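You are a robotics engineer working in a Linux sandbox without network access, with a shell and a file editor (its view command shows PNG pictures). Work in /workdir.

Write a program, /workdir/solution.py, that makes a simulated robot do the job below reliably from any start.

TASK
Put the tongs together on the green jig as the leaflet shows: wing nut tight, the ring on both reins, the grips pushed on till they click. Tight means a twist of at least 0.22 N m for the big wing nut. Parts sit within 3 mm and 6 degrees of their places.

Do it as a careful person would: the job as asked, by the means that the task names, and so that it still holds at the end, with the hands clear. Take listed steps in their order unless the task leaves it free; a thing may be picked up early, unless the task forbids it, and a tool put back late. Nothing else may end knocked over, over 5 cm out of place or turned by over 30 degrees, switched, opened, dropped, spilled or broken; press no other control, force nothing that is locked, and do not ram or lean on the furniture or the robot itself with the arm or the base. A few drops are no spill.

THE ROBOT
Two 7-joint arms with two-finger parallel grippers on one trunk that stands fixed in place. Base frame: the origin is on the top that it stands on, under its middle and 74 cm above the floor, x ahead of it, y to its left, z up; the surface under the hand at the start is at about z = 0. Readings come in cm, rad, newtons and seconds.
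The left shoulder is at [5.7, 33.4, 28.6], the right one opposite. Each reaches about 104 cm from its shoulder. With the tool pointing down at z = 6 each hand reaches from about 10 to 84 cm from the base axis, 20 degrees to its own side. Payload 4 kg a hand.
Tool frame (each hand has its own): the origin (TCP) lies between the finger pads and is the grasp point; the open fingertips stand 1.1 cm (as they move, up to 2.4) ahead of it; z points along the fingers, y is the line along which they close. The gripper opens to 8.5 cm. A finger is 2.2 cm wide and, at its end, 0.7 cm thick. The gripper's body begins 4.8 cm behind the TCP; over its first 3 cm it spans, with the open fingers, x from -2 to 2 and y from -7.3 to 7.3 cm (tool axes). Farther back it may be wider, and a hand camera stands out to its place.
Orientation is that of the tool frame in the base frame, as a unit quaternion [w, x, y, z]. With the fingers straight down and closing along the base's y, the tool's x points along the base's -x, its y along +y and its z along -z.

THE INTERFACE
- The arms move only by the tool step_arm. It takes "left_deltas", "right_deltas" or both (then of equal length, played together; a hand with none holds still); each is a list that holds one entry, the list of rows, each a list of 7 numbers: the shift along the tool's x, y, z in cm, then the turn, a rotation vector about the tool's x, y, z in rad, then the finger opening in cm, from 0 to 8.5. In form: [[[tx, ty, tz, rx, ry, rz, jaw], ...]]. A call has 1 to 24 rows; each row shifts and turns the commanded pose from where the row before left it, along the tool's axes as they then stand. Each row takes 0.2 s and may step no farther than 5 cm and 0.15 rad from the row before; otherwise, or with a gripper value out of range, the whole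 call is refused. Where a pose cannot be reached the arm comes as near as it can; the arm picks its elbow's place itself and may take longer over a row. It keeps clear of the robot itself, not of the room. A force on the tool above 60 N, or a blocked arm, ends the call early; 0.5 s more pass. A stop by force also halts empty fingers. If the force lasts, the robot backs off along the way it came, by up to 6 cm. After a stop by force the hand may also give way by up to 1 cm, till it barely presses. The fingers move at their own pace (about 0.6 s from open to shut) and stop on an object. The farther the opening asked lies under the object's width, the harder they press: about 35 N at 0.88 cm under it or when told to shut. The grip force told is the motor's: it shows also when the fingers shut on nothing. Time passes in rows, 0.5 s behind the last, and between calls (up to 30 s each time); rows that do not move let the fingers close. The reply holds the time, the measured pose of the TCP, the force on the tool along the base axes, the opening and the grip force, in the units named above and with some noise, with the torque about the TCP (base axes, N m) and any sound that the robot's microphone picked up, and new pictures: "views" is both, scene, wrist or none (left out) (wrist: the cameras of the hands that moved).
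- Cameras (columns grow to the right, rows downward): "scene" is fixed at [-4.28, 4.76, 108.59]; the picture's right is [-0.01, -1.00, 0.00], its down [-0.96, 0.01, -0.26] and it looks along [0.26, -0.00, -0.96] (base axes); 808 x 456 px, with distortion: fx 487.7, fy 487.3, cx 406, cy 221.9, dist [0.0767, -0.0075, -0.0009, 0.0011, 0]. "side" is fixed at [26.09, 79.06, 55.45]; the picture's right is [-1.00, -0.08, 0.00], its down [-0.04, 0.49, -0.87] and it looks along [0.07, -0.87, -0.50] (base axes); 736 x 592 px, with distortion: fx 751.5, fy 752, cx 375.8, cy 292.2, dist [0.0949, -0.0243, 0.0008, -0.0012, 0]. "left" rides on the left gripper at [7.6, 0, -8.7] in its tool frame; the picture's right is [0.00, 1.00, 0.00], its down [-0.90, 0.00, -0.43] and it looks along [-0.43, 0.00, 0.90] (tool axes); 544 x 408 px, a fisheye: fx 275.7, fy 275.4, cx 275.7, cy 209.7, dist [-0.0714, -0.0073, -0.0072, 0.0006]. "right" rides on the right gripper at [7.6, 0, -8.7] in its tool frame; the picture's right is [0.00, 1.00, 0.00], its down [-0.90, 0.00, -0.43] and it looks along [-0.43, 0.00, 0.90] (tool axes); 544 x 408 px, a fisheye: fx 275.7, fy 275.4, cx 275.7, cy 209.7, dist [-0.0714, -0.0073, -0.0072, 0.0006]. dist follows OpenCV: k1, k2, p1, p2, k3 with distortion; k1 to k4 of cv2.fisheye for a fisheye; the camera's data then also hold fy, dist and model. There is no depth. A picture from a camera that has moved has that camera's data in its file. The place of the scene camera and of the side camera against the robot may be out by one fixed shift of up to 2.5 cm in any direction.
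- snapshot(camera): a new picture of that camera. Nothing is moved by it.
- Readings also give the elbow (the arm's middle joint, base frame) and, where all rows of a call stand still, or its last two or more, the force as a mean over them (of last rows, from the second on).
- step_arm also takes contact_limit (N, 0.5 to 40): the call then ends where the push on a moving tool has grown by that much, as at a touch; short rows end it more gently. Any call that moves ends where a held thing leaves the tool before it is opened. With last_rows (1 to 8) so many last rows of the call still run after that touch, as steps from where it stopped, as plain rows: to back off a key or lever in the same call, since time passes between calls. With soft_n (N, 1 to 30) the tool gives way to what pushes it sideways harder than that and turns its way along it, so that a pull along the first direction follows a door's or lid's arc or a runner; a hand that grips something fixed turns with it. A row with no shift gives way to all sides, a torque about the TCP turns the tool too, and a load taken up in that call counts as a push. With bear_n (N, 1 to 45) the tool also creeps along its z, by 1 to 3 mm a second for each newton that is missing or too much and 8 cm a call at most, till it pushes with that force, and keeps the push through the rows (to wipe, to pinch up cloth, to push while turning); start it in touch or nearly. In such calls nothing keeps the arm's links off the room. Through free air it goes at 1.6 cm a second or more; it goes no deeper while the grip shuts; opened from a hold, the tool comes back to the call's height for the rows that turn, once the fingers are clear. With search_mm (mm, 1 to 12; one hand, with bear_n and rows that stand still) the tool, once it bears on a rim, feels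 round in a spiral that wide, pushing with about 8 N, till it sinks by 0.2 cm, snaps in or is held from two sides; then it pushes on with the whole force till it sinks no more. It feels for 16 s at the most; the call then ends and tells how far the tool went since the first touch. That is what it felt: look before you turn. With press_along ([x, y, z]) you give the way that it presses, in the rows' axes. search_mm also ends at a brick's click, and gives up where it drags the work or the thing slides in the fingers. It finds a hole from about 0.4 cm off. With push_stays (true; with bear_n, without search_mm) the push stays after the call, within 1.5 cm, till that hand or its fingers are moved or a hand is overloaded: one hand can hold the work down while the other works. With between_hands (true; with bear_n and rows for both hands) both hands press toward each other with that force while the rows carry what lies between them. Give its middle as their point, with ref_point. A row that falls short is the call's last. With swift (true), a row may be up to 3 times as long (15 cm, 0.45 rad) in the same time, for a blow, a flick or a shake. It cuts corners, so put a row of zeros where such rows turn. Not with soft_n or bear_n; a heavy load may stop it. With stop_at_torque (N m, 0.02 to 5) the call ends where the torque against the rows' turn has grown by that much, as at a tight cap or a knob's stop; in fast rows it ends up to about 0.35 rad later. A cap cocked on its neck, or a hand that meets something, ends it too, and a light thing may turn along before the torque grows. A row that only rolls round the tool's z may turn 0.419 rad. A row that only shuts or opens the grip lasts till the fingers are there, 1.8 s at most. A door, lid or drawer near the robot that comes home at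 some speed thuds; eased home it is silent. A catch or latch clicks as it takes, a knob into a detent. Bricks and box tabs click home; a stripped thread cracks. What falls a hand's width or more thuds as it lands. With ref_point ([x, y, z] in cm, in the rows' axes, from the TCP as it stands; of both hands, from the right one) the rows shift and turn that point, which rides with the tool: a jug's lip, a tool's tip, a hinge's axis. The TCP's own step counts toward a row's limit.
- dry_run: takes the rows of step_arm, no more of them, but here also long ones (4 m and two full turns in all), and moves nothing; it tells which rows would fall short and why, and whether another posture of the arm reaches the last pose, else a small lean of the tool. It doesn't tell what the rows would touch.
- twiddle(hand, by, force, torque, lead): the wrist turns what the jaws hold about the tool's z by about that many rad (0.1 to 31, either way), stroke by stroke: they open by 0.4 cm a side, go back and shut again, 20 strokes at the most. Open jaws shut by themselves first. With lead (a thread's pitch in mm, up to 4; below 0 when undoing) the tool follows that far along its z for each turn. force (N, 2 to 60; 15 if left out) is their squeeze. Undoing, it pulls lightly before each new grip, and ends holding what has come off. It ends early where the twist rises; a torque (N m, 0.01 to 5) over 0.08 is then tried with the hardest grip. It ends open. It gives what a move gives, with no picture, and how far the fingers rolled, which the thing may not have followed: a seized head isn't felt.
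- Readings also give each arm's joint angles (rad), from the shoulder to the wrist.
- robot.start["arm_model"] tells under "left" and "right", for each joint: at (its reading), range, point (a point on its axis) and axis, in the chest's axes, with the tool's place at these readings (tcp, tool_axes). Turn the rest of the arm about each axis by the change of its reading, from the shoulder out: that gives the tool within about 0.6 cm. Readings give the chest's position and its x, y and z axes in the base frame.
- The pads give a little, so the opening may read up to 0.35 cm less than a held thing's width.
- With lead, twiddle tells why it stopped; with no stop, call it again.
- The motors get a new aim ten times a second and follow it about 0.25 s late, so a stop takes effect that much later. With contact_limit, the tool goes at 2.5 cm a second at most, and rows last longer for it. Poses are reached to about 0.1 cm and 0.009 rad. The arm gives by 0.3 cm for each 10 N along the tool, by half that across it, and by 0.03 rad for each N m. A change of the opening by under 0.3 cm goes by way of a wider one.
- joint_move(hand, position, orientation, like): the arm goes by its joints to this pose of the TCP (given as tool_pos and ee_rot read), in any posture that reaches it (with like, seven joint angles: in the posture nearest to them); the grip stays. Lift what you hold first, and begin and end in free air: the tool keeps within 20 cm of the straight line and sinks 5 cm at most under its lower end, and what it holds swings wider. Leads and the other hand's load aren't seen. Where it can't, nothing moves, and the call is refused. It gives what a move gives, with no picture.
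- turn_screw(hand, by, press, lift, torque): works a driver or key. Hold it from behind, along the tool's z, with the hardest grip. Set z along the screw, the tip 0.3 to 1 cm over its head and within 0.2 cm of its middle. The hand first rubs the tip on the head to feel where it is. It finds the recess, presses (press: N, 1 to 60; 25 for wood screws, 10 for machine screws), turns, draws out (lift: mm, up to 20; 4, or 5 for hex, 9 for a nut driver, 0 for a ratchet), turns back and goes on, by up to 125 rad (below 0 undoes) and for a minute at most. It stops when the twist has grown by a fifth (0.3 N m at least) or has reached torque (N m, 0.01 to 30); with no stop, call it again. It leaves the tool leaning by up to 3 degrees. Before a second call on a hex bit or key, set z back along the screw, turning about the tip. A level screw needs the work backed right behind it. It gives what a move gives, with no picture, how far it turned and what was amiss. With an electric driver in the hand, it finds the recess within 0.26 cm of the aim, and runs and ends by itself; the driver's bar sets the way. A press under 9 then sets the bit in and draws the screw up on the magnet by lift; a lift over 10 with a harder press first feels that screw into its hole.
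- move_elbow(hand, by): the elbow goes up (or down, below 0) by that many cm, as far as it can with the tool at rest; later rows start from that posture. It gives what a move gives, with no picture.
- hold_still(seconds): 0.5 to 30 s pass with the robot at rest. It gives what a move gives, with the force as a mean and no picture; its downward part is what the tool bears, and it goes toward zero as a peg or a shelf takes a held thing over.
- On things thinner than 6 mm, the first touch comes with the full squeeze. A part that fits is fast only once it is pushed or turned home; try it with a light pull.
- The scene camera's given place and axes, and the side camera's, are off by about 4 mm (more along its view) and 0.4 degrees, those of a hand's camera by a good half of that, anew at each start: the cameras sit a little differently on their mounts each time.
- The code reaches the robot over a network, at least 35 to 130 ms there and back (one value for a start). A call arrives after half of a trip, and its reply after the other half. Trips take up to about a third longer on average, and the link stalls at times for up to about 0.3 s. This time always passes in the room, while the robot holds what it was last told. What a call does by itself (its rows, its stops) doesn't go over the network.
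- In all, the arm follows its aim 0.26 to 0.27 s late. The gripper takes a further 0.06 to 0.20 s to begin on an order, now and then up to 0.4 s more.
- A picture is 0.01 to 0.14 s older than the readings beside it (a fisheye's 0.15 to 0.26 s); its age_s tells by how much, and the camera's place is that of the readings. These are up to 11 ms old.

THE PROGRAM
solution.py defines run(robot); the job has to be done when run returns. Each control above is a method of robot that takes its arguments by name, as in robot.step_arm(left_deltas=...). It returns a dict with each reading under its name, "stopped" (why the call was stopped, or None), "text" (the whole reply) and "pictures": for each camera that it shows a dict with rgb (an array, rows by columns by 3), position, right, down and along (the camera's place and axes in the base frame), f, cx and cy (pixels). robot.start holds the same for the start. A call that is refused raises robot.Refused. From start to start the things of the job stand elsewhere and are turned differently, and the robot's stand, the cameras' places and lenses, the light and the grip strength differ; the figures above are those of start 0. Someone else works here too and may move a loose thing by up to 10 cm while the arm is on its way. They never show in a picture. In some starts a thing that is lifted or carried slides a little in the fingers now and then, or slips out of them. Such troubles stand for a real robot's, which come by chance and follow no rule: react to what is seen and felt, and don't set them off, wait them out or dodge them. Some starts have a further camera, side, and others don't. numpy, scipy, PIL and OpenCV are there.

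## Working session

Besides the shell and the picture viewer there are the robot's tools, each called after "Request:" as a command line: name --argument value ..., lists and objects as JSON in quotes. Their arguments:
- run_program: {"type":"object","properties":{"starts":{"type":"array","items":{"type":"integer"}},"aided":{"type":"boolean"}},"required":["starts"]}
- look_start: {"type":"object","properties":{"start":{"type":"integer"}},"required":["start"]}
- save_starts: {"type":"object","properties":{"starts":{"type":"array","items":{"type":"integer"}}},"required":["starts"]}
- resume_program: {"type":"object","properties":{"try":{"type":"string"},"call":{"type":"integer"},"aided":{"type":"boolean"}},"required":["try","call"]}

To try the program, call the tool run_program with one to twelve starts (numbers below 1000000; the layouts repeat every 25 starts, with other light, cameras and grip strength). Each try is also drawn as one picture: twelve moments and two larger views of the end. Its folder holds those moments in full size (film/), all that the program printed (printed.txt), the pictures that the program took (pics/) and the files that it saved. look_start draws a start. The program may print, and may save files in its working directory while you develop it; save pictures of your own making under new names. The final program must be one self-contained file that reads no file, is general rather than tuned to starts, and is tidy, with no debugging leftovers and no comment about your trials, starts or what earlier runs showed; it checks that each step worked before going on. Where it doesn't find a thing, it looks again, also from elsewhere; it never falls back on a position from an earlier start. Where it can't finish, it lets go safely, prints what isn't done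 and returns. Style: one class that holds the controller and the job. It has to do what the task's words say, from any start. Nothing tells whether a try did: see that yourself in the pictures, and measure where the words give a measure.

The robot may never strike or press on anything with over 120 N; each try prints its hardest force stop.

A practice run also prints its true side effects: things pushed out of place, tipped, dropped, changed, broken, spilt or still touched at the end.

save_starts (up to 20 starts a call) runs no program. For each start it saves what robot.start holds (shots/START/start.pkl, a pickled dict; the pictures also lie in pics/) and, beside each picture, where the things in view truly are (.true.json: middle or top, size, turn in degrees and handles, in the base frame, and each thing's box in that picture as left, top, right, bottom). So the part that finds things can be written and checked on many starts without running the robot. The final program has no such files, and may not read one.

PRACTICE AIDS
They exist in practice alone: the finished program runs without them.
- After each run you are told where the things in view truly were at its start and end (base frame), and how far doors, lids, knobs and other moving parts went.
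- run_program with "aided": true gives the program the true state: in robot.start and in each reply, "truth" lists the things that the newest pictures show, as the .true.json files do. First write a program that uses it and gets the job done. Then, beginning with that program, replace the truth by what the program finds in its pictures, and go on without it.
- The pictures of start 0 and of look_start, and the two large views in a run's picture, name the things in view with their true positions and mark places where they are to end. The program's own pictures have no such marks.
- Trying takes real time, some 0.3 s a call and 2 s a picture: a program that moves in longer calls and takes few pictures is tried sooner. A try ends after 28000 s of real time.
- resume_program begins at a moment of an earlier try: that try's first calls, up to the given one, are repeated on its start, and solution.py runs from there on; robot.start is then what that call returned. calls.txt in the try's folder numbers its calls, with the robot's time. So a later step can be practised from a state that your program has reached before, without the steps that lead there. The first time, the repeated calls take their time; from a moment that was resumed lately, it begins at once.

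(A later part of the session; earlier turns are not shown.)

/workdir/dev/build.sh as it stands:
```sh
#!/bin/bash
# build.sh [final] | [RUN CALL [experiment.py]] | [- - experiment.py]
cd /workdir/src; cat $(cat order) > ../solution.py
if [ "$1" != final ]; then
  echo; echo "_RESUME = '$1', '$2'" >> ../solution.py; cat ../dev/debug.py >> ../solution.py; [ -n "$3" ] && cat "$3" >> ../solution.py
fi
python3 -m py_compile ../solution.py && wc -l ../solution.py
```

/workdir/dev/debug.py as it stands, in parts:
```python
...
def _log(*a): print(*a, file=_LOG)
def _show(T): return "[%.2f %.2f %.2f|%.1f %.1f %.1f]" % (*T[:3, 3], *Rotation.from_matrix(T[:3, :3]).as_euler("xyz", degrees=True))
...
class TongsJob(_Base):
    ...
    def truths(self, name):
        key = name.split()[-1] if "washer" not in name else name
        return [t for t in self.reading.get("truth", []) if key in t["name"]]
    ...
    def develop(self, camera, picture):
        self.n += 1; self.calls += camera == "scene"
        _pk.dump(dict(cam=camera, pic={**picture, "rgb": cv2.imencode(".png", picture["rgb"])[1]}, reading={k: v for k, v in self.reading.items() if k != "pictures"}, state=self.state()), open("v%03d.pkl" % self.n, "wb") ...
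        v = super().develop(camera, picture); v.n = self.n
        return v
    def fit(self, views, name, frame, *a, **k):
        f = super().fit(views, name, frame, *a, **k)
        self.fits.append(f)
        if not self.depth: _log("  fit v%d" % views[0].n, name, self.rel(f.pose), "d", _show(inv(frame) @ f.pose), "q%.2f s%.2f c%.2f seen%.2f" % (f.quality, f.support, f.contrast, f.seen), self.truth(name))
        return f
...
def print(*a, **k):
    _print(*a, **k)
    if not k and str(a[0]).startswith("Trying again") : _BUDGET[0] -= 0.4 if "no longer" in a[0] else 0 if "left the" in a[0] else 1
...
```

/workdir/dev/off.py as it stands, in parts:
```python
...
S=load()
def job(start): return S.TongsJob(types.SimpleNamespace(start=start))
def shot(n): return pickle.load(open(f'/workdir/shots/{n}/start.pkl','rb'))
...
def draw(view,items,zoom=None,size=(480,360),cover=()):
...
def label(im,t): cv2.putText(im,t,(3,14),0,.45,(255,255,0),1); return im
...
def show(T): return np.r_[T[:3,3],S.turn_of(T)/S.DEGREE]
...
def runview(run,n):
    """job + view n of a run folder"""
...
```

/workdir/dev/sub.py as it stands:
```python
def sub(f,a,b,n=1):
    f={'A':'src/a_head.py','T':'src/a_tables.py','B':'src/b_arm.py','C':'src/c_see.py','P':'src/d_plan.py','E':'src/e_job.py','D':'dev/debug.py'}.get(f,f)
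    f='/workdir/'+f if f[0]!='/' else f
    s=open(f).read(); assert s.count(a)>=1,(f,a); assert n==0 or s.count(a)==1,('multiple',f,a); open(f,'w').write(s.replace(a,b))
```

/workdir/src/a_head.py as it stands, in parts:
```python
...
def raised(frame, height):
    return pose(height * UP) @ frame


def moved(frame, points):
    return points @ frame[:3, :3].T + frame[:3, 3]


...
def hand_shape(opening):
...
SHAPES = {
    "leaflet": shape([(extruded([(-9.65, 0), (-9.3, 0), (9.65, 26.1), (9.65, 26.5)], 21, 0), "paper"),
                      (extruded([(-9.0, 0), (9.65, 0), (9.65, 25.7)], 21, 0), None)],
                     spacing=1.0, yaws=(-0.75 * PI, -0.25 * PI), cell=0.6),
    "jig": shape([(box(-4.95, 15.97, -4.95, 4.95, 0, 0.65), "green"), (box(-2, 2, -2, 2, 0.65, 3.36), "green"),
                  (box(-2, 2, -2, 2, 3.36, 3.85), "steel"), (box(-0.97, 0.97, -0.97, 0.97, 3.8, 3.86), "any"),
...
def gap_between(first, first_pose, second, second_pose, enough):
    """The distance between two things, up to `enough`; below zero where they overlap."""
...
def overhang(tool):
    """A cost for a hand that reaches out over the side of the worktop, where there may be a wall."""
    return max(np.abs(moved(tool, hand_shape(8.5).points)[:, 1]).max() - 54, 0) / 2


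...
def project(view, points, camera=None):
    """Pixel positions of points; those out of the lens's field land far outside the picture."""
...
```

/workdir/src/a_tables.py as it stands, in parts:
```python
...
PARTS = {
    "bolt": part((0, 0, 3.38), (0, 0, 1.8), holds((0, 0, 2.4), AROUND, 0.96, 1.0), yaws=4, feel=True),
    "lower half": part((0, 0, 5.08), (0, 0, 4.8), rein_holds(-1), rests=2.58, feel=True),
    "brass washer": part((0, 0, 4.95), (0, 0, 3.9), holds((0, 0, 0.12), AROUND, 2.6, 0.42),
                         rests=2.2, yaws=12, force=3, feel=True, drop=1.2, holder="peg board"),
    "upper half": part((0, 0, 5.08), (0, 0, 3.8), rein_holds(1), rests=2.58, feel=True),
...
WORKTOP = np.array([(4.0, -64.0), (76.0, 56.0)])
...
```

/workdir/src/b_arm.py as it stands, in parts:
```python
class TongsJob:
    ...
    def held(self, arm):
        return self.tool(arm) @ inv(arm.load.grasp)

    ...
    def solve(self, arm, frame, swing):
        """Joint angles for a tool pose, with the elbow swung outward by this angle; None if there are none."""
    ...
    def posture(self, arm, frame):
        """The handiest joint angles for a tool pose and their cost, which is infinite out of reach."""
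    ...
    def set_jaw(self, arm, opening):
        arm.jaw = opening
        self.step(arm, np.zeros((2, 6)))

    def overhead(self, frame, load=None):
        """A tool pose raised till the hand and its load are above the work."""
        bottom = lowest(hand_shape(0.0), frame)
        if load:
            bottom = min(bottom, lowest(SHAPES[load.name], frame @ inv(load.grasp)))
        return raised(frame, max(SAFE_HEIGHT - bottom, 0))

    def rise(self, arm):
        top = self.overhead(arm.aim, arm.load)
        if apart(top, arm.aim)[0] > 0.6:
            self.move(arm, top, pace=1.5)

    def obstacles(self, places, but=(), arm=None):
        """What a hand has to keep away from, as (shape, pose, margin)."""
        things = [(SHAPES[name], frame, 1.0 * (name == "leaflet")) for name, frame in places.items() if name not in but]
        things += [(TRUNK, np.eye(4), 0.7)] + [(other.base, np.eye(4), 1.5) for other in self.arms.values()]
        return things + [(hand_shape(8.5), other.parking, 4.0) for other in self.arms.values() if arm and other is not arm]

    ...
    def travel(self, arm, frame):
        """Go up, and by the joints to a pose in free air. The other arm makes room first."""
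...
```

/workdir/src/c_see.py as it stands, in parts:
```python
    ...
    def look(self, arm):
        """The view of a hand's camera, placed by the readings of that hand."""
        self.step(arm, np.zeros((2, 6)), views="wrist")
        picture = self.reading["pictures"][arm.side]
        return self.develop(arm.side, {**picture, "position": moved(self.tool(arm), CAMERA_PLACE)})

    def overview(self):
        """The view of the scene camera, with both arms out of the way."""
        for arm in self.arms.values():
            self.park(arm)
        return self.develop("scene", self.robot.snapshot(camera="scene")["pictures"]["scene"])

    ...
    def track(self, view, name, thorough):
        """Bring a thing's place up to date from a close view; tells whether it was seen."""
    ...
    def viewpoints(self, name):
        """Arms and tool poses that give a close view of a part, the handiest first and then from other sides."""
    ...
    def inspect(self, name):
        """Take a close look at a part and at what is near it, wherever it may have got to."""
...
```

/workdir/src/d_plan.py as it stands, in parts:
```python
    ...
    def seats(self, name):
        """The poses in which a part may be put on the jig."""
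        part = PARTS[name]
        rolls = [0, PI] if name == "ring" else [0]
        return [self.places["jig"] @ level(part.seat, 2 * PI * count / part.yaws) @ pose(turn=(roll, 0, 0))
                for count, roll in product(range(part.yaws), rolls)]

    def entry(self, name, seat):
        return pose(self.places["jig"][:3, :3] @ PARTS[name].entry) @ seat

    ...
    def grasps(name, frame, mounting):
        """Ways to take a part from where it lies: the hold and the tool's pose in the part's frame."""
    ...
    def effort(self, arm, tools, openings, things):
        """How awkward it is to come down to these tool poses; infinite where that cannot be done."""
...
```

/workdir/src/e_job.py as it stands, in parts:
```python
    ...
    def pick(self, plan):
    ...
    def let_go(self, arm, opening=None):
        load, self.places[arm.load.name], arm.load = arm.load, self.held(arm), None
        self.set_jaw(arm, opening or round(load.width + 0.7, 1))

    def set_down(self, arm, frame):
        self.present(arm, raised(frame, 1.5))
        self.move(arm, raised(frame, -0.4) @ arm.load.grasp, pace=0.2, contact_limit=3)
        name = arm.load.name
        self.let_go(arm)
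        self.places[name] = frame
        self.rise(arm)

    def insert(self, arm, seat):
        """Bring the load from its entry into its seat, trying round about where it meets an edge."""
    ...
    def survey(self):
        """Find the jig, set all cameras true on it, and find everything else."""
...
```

```bash
cd /workdir; cat > /tmp/p.py <<'EOF'
import sys,glob; sys.path.insert(0,'/workdir/dev')
from off import *
j,v=runview('035_start4',73); name='second grip'; fr=j.places[name]; arm=j.arms['right']; print(show(fr),arm.wrist,arm.limits.T,arm.shoulder)
th=j.obstacles(j.places,(name,),arm); seat=j.seats(name)[0]
for load in list(j.grasps(name,fr,True))[:18]:
    tool=fr@load.grasp; top=j.overhead(tool); w=S.moved(tool,arm.wrist); jo=j.solve(arm,tool,.25)
    print('%.1f'%load.cost,tool[:3,2],'reach %.0f'%np.linalg.norm(w-arm.shoulder),'post %.1f %.1f'%(j.posture(arm,tool).cost,j.posture(arm,top).cost),'eff %.1f'%j.effort(arm,[tool],(load.opening,load.width),th),'deliv %.1f'%j.effort(arm,[seat@load.grasp,j.entry(name,seat)@load.grasp],(2.9,2.2),th),'self %.2f'%S.gap_between(S.hand_shape(load.opening),tool,S.SHAPES[name],fr,1),jo)
EOF
python3 /tmp/p.py
```

```text
[  20.26  -45.93    1.1    -0.     -0.   -115.73] [  0.     0.   -30.95] [[-3.05 -2.2  -3.05  0.03 -3.05 -2.04 -3.05]
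 [ 3.05  2.2   3.05  2.53  3.05  2.04  3.05]] [  5.98 -33.01  28.57]
0.0 [ 0.  0. -1.] reach 20 post inf inf eff inf deliv 0.4 self 0.75 [-1.05  0.57 -0.42  2.66  1.77  0.23  0.03]
0.8 [-0.11 -0.23 -0.97] reach 19 post inf inf eff inf deliv 0.1 self 0.75 [-0.58  0.62 -0.39  2.69  1.73  0.48 -0.38]
0.8 [ 0.11  0.23 -0.97] reach 23 post inf 0.6 eff inf deliv 0.5 self 0.75 [-1.39  0.61 -0.4   2.55  0.06  0.16  2.1 ]
1.6 [-0.22 -0.45 -0.87] reach 21 post inf inf eff inf deliv 0.0 self 0.75 [-0.18  0.75 -0.33  2.62  1.43  0.68 -0.47]
1.6 [ 0.22  0.45 -0.87] reach 28 post 0.6 0.0 eff 5.9 deliv 0.5 self 0.75 [-1.57  0.73 -0.35  2.4  -0.29  0.45  2.67]
2.4 [-0.31 -0.64 -0.71] reach 26 post 0.9 0.8 eff 0.9 deliv inf self 0.75 [ 0.08  0.92 -0.28  2.48  1.15  0.85 -0.45]
2.4 [ 0.31  0.64 -0.71] reach 34 post 0.2 0.2 eff 8.3 deliv 0.3 self 0.75 [-1.66  0.9  -0.29  2.22 -0.3   0.73  2.81]
3.1 [-0.38 -0.78 -0.5 ] reach 31 post 0.0 0.2 eff inf deliv inf self 0.75 [ 0.24  1.11 -0.24  2.31  0.95  1.03 -0.4 ]
3.1 [ 0.38  0.78 -0.5 ] reach 40 post 0.5 0.2 eff 10.5 deliv inf self 0.75 [-1.7   1.08 -0.25  2.03 -0.3   1.    2.89]
0.0 [ 0.  0. -1.] reach 20 post inf inf eff inf deliv 0.4 self 0.75 [-1.05  0.57 -0.42  2.66  1.78  0.23 -3.11]
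0.8 [ 0.11  0.23 -0.97] reach 23 post inf 0.6 eff inf deliv 0.5 self 0.75 [-1.39  0.61 -0.4   2.55  0.06  0.16 -1.04]
0.8 [-0.11 -0.23 -0.97] reach 19 post inf inf eff inf deliv 0.4 self 0.75 [-0.58  0.62 -0.39  2.69  1.73  0.49  2.76]
1.6 [ 0.22  0.45 -0.87] reach 28 post 0.4 0.0 eff 5.7 deliv 0.5 self 0.75 [-1.57  0.73 -0.35  2.4  -0.29  0.45 -0.48]
1.6 [-0.22 -0.45 -0.87] reach 21 post inf inf eff inf deliv 0.5 self 0.75 [-0.18  0.75 -0.34  2.62  1.43  0.68  2.67]
2.4 [ 0.31  0.64 -0.71] reach 34 post 0.0 0.0 eff 8.0 deliv 0.1 self 0.75 [-1.66  0.9  -0.29  2.22 -0.3   0.73 -0.33]
2.4 [-0.31 -0.64 -0.71] reach 26 post 1.2 2.4 eff 2.4 deliv 1.0 self 0.75 [ 0.08  0.92 -0.28  2.48  1.15  0.85  2.69]
3.1 [ 0.38  0.78 -0.5 ] reach 40 post 0.0 0.0 eff inf deliv inf self 0.75 [-1.7   1.08 -0.25  2.03 -0.3   1.   -0.26]
3.1 [-0.38 -0.78 -0.5 ] reach 31 post 0.5 1.0 eff 1.0 deliv inf self 0.75 [ 0.24  1.11 -0.24  2.31  0.95  1.03  2.74]
```

```bash
cd /workdir; cat > /tmp/v.py <<'EOF'
import sys,glob; sys.path.insert(0,'/workdir/dev')
from off import *
ims=[]
for n in range(15):
    s=shot(n); j=job(s); v=j.develop('scene',s['pictures']['scene']); im=v.rgb[:,:,::-1].astype(np.uint8).copy()
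    for y in (-64,56):
        for p in S.project(v,np.array([[x,y,0] for x in range(0,80,4)])): cv2.circle(im,tuple(p.astype(int).tolist()),3,(255,0,255),-1)
    ims.append(label(cv2.resize(im,(400,226),interpolation=cv2.INTER_AREA),str(n)))
ims.append(ims[0]*0)
cv2.imwrite('/tmp/o.png',np.vstack([np.hstack(ims[i:i+4]) for i in range(0,16,4)]))
EOF
python3 /tmp/v.py
```

```text
(no output)
```

View /tmp/o.png

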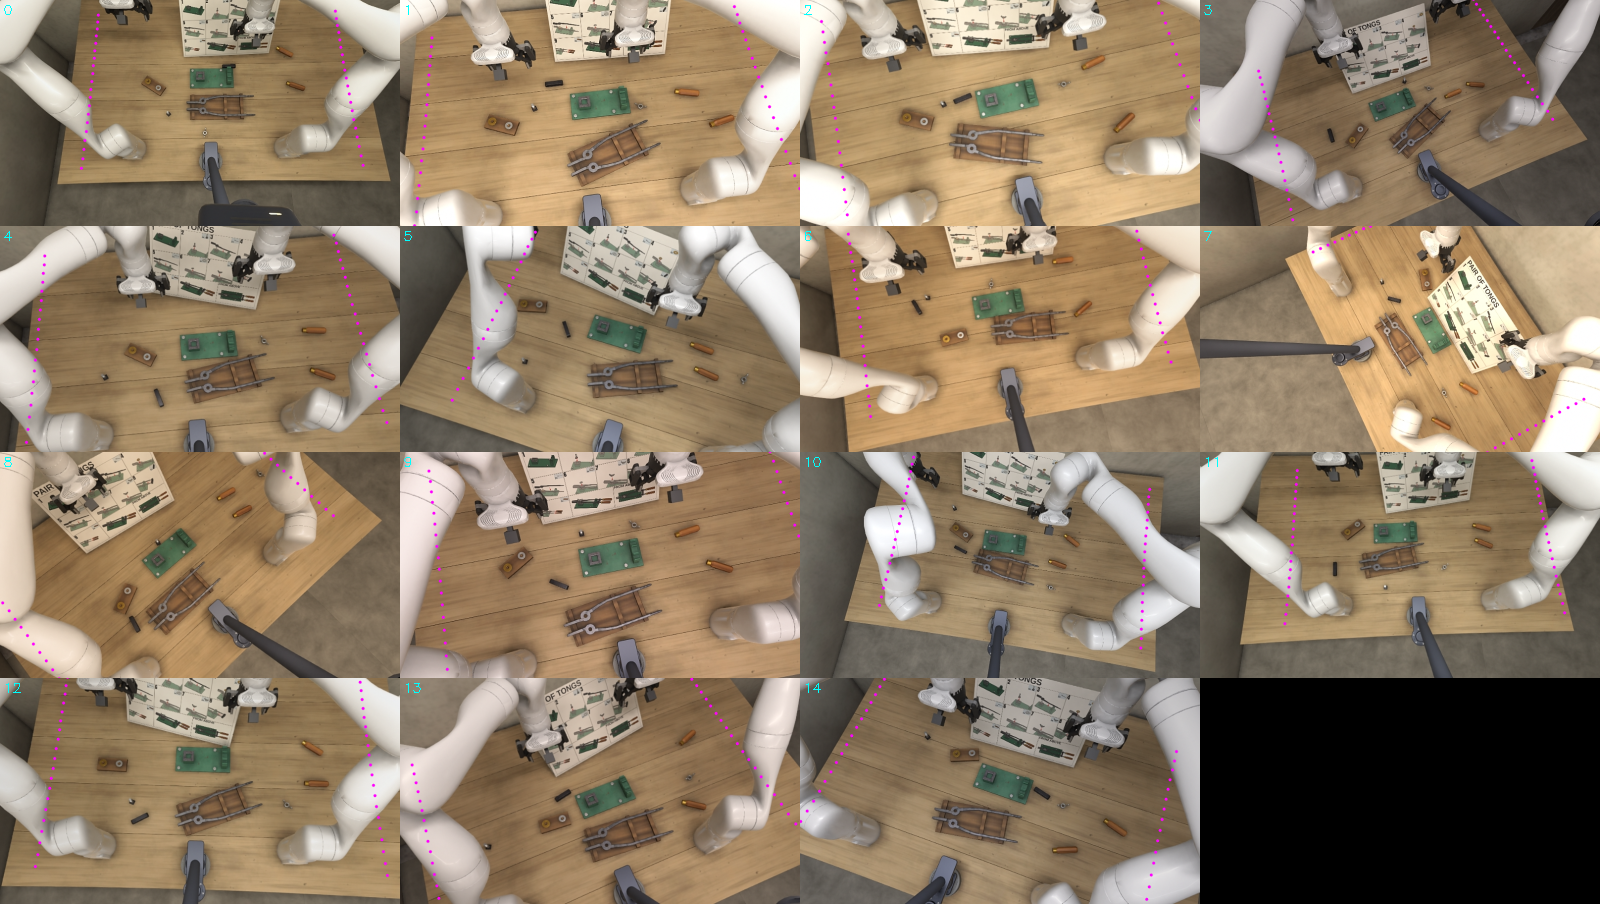

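```bash
cd /workdir; cat > /tmp/e.py <<'EOF'
from sub import sub
sub('A','''    return max(np.abs(moved(tool, hand_shape(8.5).points)[:, 1]).max() - 54, 0) / 2''','''    sideways = moved(tool, hand_shape(8.5).points)[:, 1]
    return max(WORKTOP[0, 1] - sideways.min(), sideways.max() - WORKTOP[1, 1], 0) / 2''')
sub('T','''[(4.0, -64.0), (76.0, 56.0)]''','''[(2.0, -70.0), (76.0, 60.0)]''')
sub('P','''for tool in (*tools, top)) + overhang(top)
''','''for tool in (*tools, top)) + overhang(top)
        cost += 0.2 * max(-arm.sign * top[1, 3] - 25, 0)
''')
EOF
PYTHONPATH=dev python3 /tmp/e.py; cat > /tmp/x4.py <<'EOF'
class TongsJob(TongsJob):
    def run(self):
        self.survey(); gone=set()
        for rnd in range(9):
            for name in PARTS:
                if name in gone or self.reading["time"] > 1500: continue
                try:
                    _log("STEP", name, rnd, self.calls)
                    if rnd == 0: self.inspect(name)
                    plan = self.plan(name, self.places, [self.places[name]])
                    if not plan: gone.add(name); _log("NOPLAN"); continue
                    arm = plan.arm; src = self.places[name]; t0 = self.reading["time"]
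                    self.pick(plan)
                    self.travel(arm, raised(self.overhead(self.seats(name)[0] @ plan.load.grasp, arm.load), 0) if self.posture(arm, self.overhead(self.seats(name)[0] @ plan.load.grasp, arm.load)).cost < 9 else arm.parking)
                    self.set_down(arm, arm.load.source)
                except RuntimeError as e:
                    _log("SETBACK", e)
                    if name not in self.fallen:
                        for a in self.arms.values():
                            if a.load: self.let_go(a)
                        try: self.inspect(name)
                        except RuntimeError: gone.add(name)
                        continue
                    self.rise(arm); self.set_jaw(arm, 8.5); self.look(arm); self.overview()
                    T = min(self.truths(name), key=lambda t: norm(np.array(t["centre"]) - moved(src, np.array([8, 0, 0]) * ("half" in name))), default=None)
                    _log("DROP", name, "v%d" % self.n, "from", _show(src), "to", T and {k: T[k] for k in ("centre", "yaw", "tilt", "foot_top_z")})
                    self.places[name] = src; self.fallen.discard(name)
                    try:
                        for a, tool in islice(self.viewpoints(name), 1):
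                            self.travel(a, tool); self.set_jaw(a, 8.5)
                            if not self.track(self.look(a), name, True): gone.add(name); _log("GONE", name, "v%d" % self.n)
                    except RuntimeError: gone.add(name)
EOF
dev/build.sh - - /tmp/x4.py
```

```text
1314 ../solution.py
```

Request:
run_program --starts '[1]' --aided true

```text
start 1: the program ran to its end; ended at 1533 s after 531 calls; force stops 0; side effects: none; picture: runs/036_start1/film.png
truly, at the start (base frame, cm): pivot bolt middle [40.5, 17.0, 2.2], turned 108.0 degrees; grooved tong half middle [18.6, -9.3, 2.6], turned -119.0 degrees; brass washer middle [36.8, 31.2, 2.3], turned -112.0 degrees; grooved tong half middle [23.9, -7.6, 2.6], turned 124.0 degrees; steel washer middle [34.5, 25.6, 2.3], turned -112.0 degrees; rein ring middle [49.2, 9.3, 1.0], turned -179.0 degrees; big wing nut middle [36.5, -20.7, 1.1], turned 66.0 degrees; wooden grip middle [27.4, -47.6, 1.1], turned -78.0 degrees; wooden grip middle [39.6, -38.2, 1.1], turned -103.0 degrees; leaflet middle [67.2, -13.1, 13.3], turned -93.0 degrees; peg board middle [35.6, 28.4, 1.4], turned -112.0 degrees; tong rest middle [20.8, -6.9, 1.1], turned -72.0 degrees
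truly, at the end (base frame, cm): pivot bolt middle [40.3, 16.9, 2.2], turned 114.0 degrees; grooved tong half middle [18.4, -9.1, 2.6], turned -27.0 degrees; brass washer middle [45.9, 21.9, 0.1], turned 145.0 degrees; grooved tong half middle [24.5, -7.5, 2.6], turned 128.0 degrees; steel washer middle [34.4, 25.5, 2.3], turned -112.0 degrees; rein ring middle [40.7, 11.3, 0.7], turned 47.0 degrees; big wing nut middle [36.5, -20.9, 1.1], turned 66.0 degrees; wooden grip middle [35.9, -41.3, 1.1], turned 100.0 degrees; wooden grip middle [47.3, -38.7, 1.1], turned -94.0 degrees; tong rest middle [20.8, -6.9, 1.1], turned -72.0 degrees; peg board middle [35.5, 28.4, 1.4], turned -113.0 degrees; leaflet middle [67.2, -13.1, 13.3], turned -93.0 degrees
```

```bash
cd /workdir; L=runs/036_start1/log.txt; grep -c PICK $L; grep PICK $L | awk '{print $2,$3}' | sort | uniq -c | tr '\n' ';'; echo; grep -E "SETBACK|DROP|GONE|NOPLAN" $L | cut -c1-190; echo; grep -B4 "left the fingers" $L | grep "#" | sed -E 's/ held.*\] / /; s/e \[[^]]*\]//' | cut -c1-130; grep CHANGED $L | sed -E 's/\[[^]]*\] CHANGED//; s/ q .* T / T /' | cut -c1-140
```

```text
29
      1 bolt left;      3 bolt right;      4 brass washer;      3 first grip;      4 lower half;      1 ring left;      3 second grip;      3 steel washer;      4 upper half;      3 wing nut;
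SETBACK the brass washer has left the fingers
DROP brass washer v30 from [36.71 31.15 2.20|0.0 0.0 -0.0] to {'centre': [45.9, 21.9, 0.1], 'yaw': 145.0, 'tilt': 180, 'foot_top_z': [0.0, 0.2]}
SETBACK the ring has left the fingers
DROP ring v52 from [49.16 9.32 0.97|0.0 0.0 0.3] to {'centre': [40.7, 11.3, 0.7], 'yaw': 47.0, 'tilt': 90, 'foot_top_z': [0.0, 1.4]}
GONE ring v53
SETBACK the brass washer is no longer where it was
SETBACK the second grip is no longer where it was
SETBACK the brass washer is no longer where it was
SETBACK the first grip has left the fingers
DROP first grip v119 from [27.52 -47.50 1.10|0.0 0.0 -77.9] to {'centre': [35.9, -41.3, 1.1], 'yaw': 100.0, 'tilt': 90, 'foot_top_z': [-0.5, 2.7]}
GONE first grip v120
SETBACK the brass washer is no longer where it was

   #84 l join  [0.08 -0.02 12.37|0.0 -0.1 89.9]  F [0.4 0.3 0.1] Tz -0.04 w 2.79 g44 
   #86 l step2  [-30.14 -1.51 12.56|-0.0 0.2 173.8]  F [ 0.7  0.2 -0.5] Tz 0.0 w 3.25 g0  
   #86 l join  [-30.14 -1.51 12.56|-0.0 0.2 173.8]  F [ 0.7  0.2 -0.5] Tz 0.0 w 3.25 g0  
   #170 l step2  [-10.25 9.56 12.34|-0.1 0.2 90.8]  F [ 0.2 -0.5 -1. ] Tz -0.01 w 6.57 g44 
   #172 l step2  [-7.27 9.25 12.22|0.1 -0.4 122.7]  F [-0.2 -0.3 -0.1] Tz 0.02 w 7.38 g0  
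   #172 l join  [-7.27 9.25 12.22|0.1 -0.4 122.7]  F [-0.2 -0.3 -0.1] Tz 0.02 w 7.38 g0  
   #446 r join  [24.00 2.34 12.73|0.0 -0.2 180.0]  F [ 0.  -0.9 -0.4] Tz 0.04 w 2.23 g44 
   #448 r step2  [45.41 -9.97 12.83|-0.4 -0.0 -169.0]  F [ 0.1 -1.  -0.3] Tz -0.03 w 2.88 g0  
   #448 r join  [45.41 -9.97 12.83|-0.4 -0.0 -169.0]  F [ 0.1 -1.  -0.3] Tz -0.03 w 2.88 g0  
  HOLD v41 steel washer  [0.04 -0.01 -0.06|-0.0 -4.8 -0.0] T (array([-0.05, -0.01,  1.84]), 3)
  HOLD v46 wing nut  [0.01 -0.01 -0.09|-0.0 -0.9 -0.1] T (array([-0.16, -0.04,  1.57]), 0)
  HOLD v50 ring  [0.05 -0.01 -0.08|-0.0 4.9 0.0] T (array([0.19, 0.04, 1.14]), 0)
  HOLD v66 bolt  [-0.00 0.07 -0.07|1.9 -0.0 -0.0] T (array([-0.04, -0.01,  1.61]), 0)
  HOLD v76 upper half  [0.01 0.02 0.06|-0.7 2.3 -0.4] T (array([3.47, 1.91, 1.42]), 90)
  HOLD v80 steel washer  [-0.02 0.04 -0.08|4.6 2.7 0.2] T (array([0.06, 0.04, 2.03]), 2)
  HOLD v89 first grip  [0.00 0.01 0.09|-0.0 2.7 -0.2] T (array([ 0.03, -0.01,  1.56]), 93)
  HOLD v95 bolt  [0.07 0.01 -0.07|0.0 -1.7 -0.0] T (array([ 0.03, -0.03,  1.75]), 0)
  HOLD v100 lower half  [-0.03 0.05 -0.82|-0.7 -2.5 -0.7] T (array([-3.24,  1.99,  1.53]), 86)
  HOLD v105 upper half  [0.01 -0.00 0.05|-0.7 2.3 -0.4] T (array([3.41, 1.98, 1.62]), 90)
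  HOLD v110 steel washer  [-0.00 0.04 0.09|6.4 -0.0 0.1] T (array([-0.08,  0.03,  1.88]), 3)
  HOLD v127 bolt  [0.00 0.07 -0.06|2.0 -0.0 -0.0] T (array([-0.02, -0.02,  1.58]), 0)
  HOLD v132 lower half  [-0.08 0.05 -0.71|-0.5 -2.1 -0.6] T (array([-3.37,  1.97,  1.64]), 86)
  HOLD v138 upper half  [0.00 0.01 -0.02|-0.7 2.2 -0.4] T (array([1.42, 7.74, 3.15]), 90)
```

```bash
cd /workdir; for r in 026 027 028 030; do L=runs/${r}_start1/log.txt; echo $r picks $(grep -c PICK $L); grep -B3 -E "left the fingers" $L | grep -E "#" | sed -E 's/ held.*\] / /; s/e \[[^]]*\]//; s/F \[[^]]*\]//' | cut -c1-130 | tail -n 24; done 2>/dev/null | head -70; cat /tmp/x3.py | head -30
```

```text
026 picks 2
027 picks 7
028 picks 4
   #67 r step2  [19.65 -2.92 2.47|0.1 -0.1 -23.4]   Tz 0.01 w 1.77 g44  
   #68 r step3  [19.74 -2.86 4.12|0.1 -0.1 -23.4]   Tz -0.01 w 1.77 g44 
   #69 r step6  [19.80 -2.91 12.53|0.2 0.1 -23.4]   Tz -0.01 w 0.5 g0  
030 picks 7
   #390 l step6  [-18.15 0.74 14.60|0.0 0.0 109.3]   Tz -0.01 w 0.89 g1  heard=thud
   #392 l step2  [-18.15 0.73 14.50|0.0 0.0 109.2]   Tz 0.0 w 1.69 g0  
   #392 l step2  [-18.15 0.73 14.50|0.0 0.0 109.2]   Tz 0.0 w 1.69 g0  
class TongsJob(TongsJob):
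    soft = False
    def set_jaw(self, arm, opening):
        super().set_jaw(arm, 1.25 if self.soft and 0.5 < opening < 0.6 else opening)
    def check_hold(self, arm):
        v = self.look(arm); t = self.tool(arm)
        for q in self.truths(arm.load.name):
            c = moved(inv(t), np.array(q["centre"], float))
            if norm(c) < 10: _log("  HOLD v%d" % v.n, arm.load.name, "t%.0f" % self.reading["time"], c, "yaw %.0f" % (q["yaw"] - np.degrees(np.arctan2(t[1, 1], t[0, 1]))), "tilt", q["tilt"], "w", self.sense(arm, "gripper_width"), self.sense(arm, "grip_force"))
    def run(self):
      for name, self.soft in (("wing nut", True), ("bolt", False)):
        plan = None
        for k in range(12):
            try:
                if not plan: self.inspect(name); plan = self.plan(name, self.places); arm = plan.arm; g = plan.load.grasp
                plan.load.grasp = g; self.pick(plan)
                self.move(arm, raised(arm.load.source, 1.5) @ arm.load.grasp); self.move(arm, raised(arm.aim, -2), pace=0.2, contact_limit=3)
                s = arm.load.source; self.let_go(arm); self.places[name] = s; self.rise(arm)
            except RuntimeError as e:
                _log("SETBACK", e); plan = None; self.recover()
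```

```bash
cd /workdir; cat > /tmp/v.py <<'EOF'
import sys,glob; sys.path.insert(0,'/workdir/dev')
from off import *
ims=[]
for n in (100,76):
    j,v=runview('036_start1',n); arm=j.arms[v.name]; nm=arm.load.name; T=j.held(arm)
    f=j.fit([v],nm,T,S.FIXED); print(nm,f.quality,f.support,f.contrast,f.seen)
    v.rgb=np.clip(v.rgb*1.6,0,255)
    ims.append(draw(v,[(nm,T)],zoom=5,size=(800,900),cover=v.robot))
cv2.imwrite('/tmp/o.png',np.hstack(ims))
EOF
python3 /tmp/v.py
```

```text
lower half 0.40739699893119385 0.42385569715542615 0.3689933697413186 0.457286432160804
upper half 0.5281291173411704 0.5625265820874172 0.4478683662665945 0.3127853881278539
```

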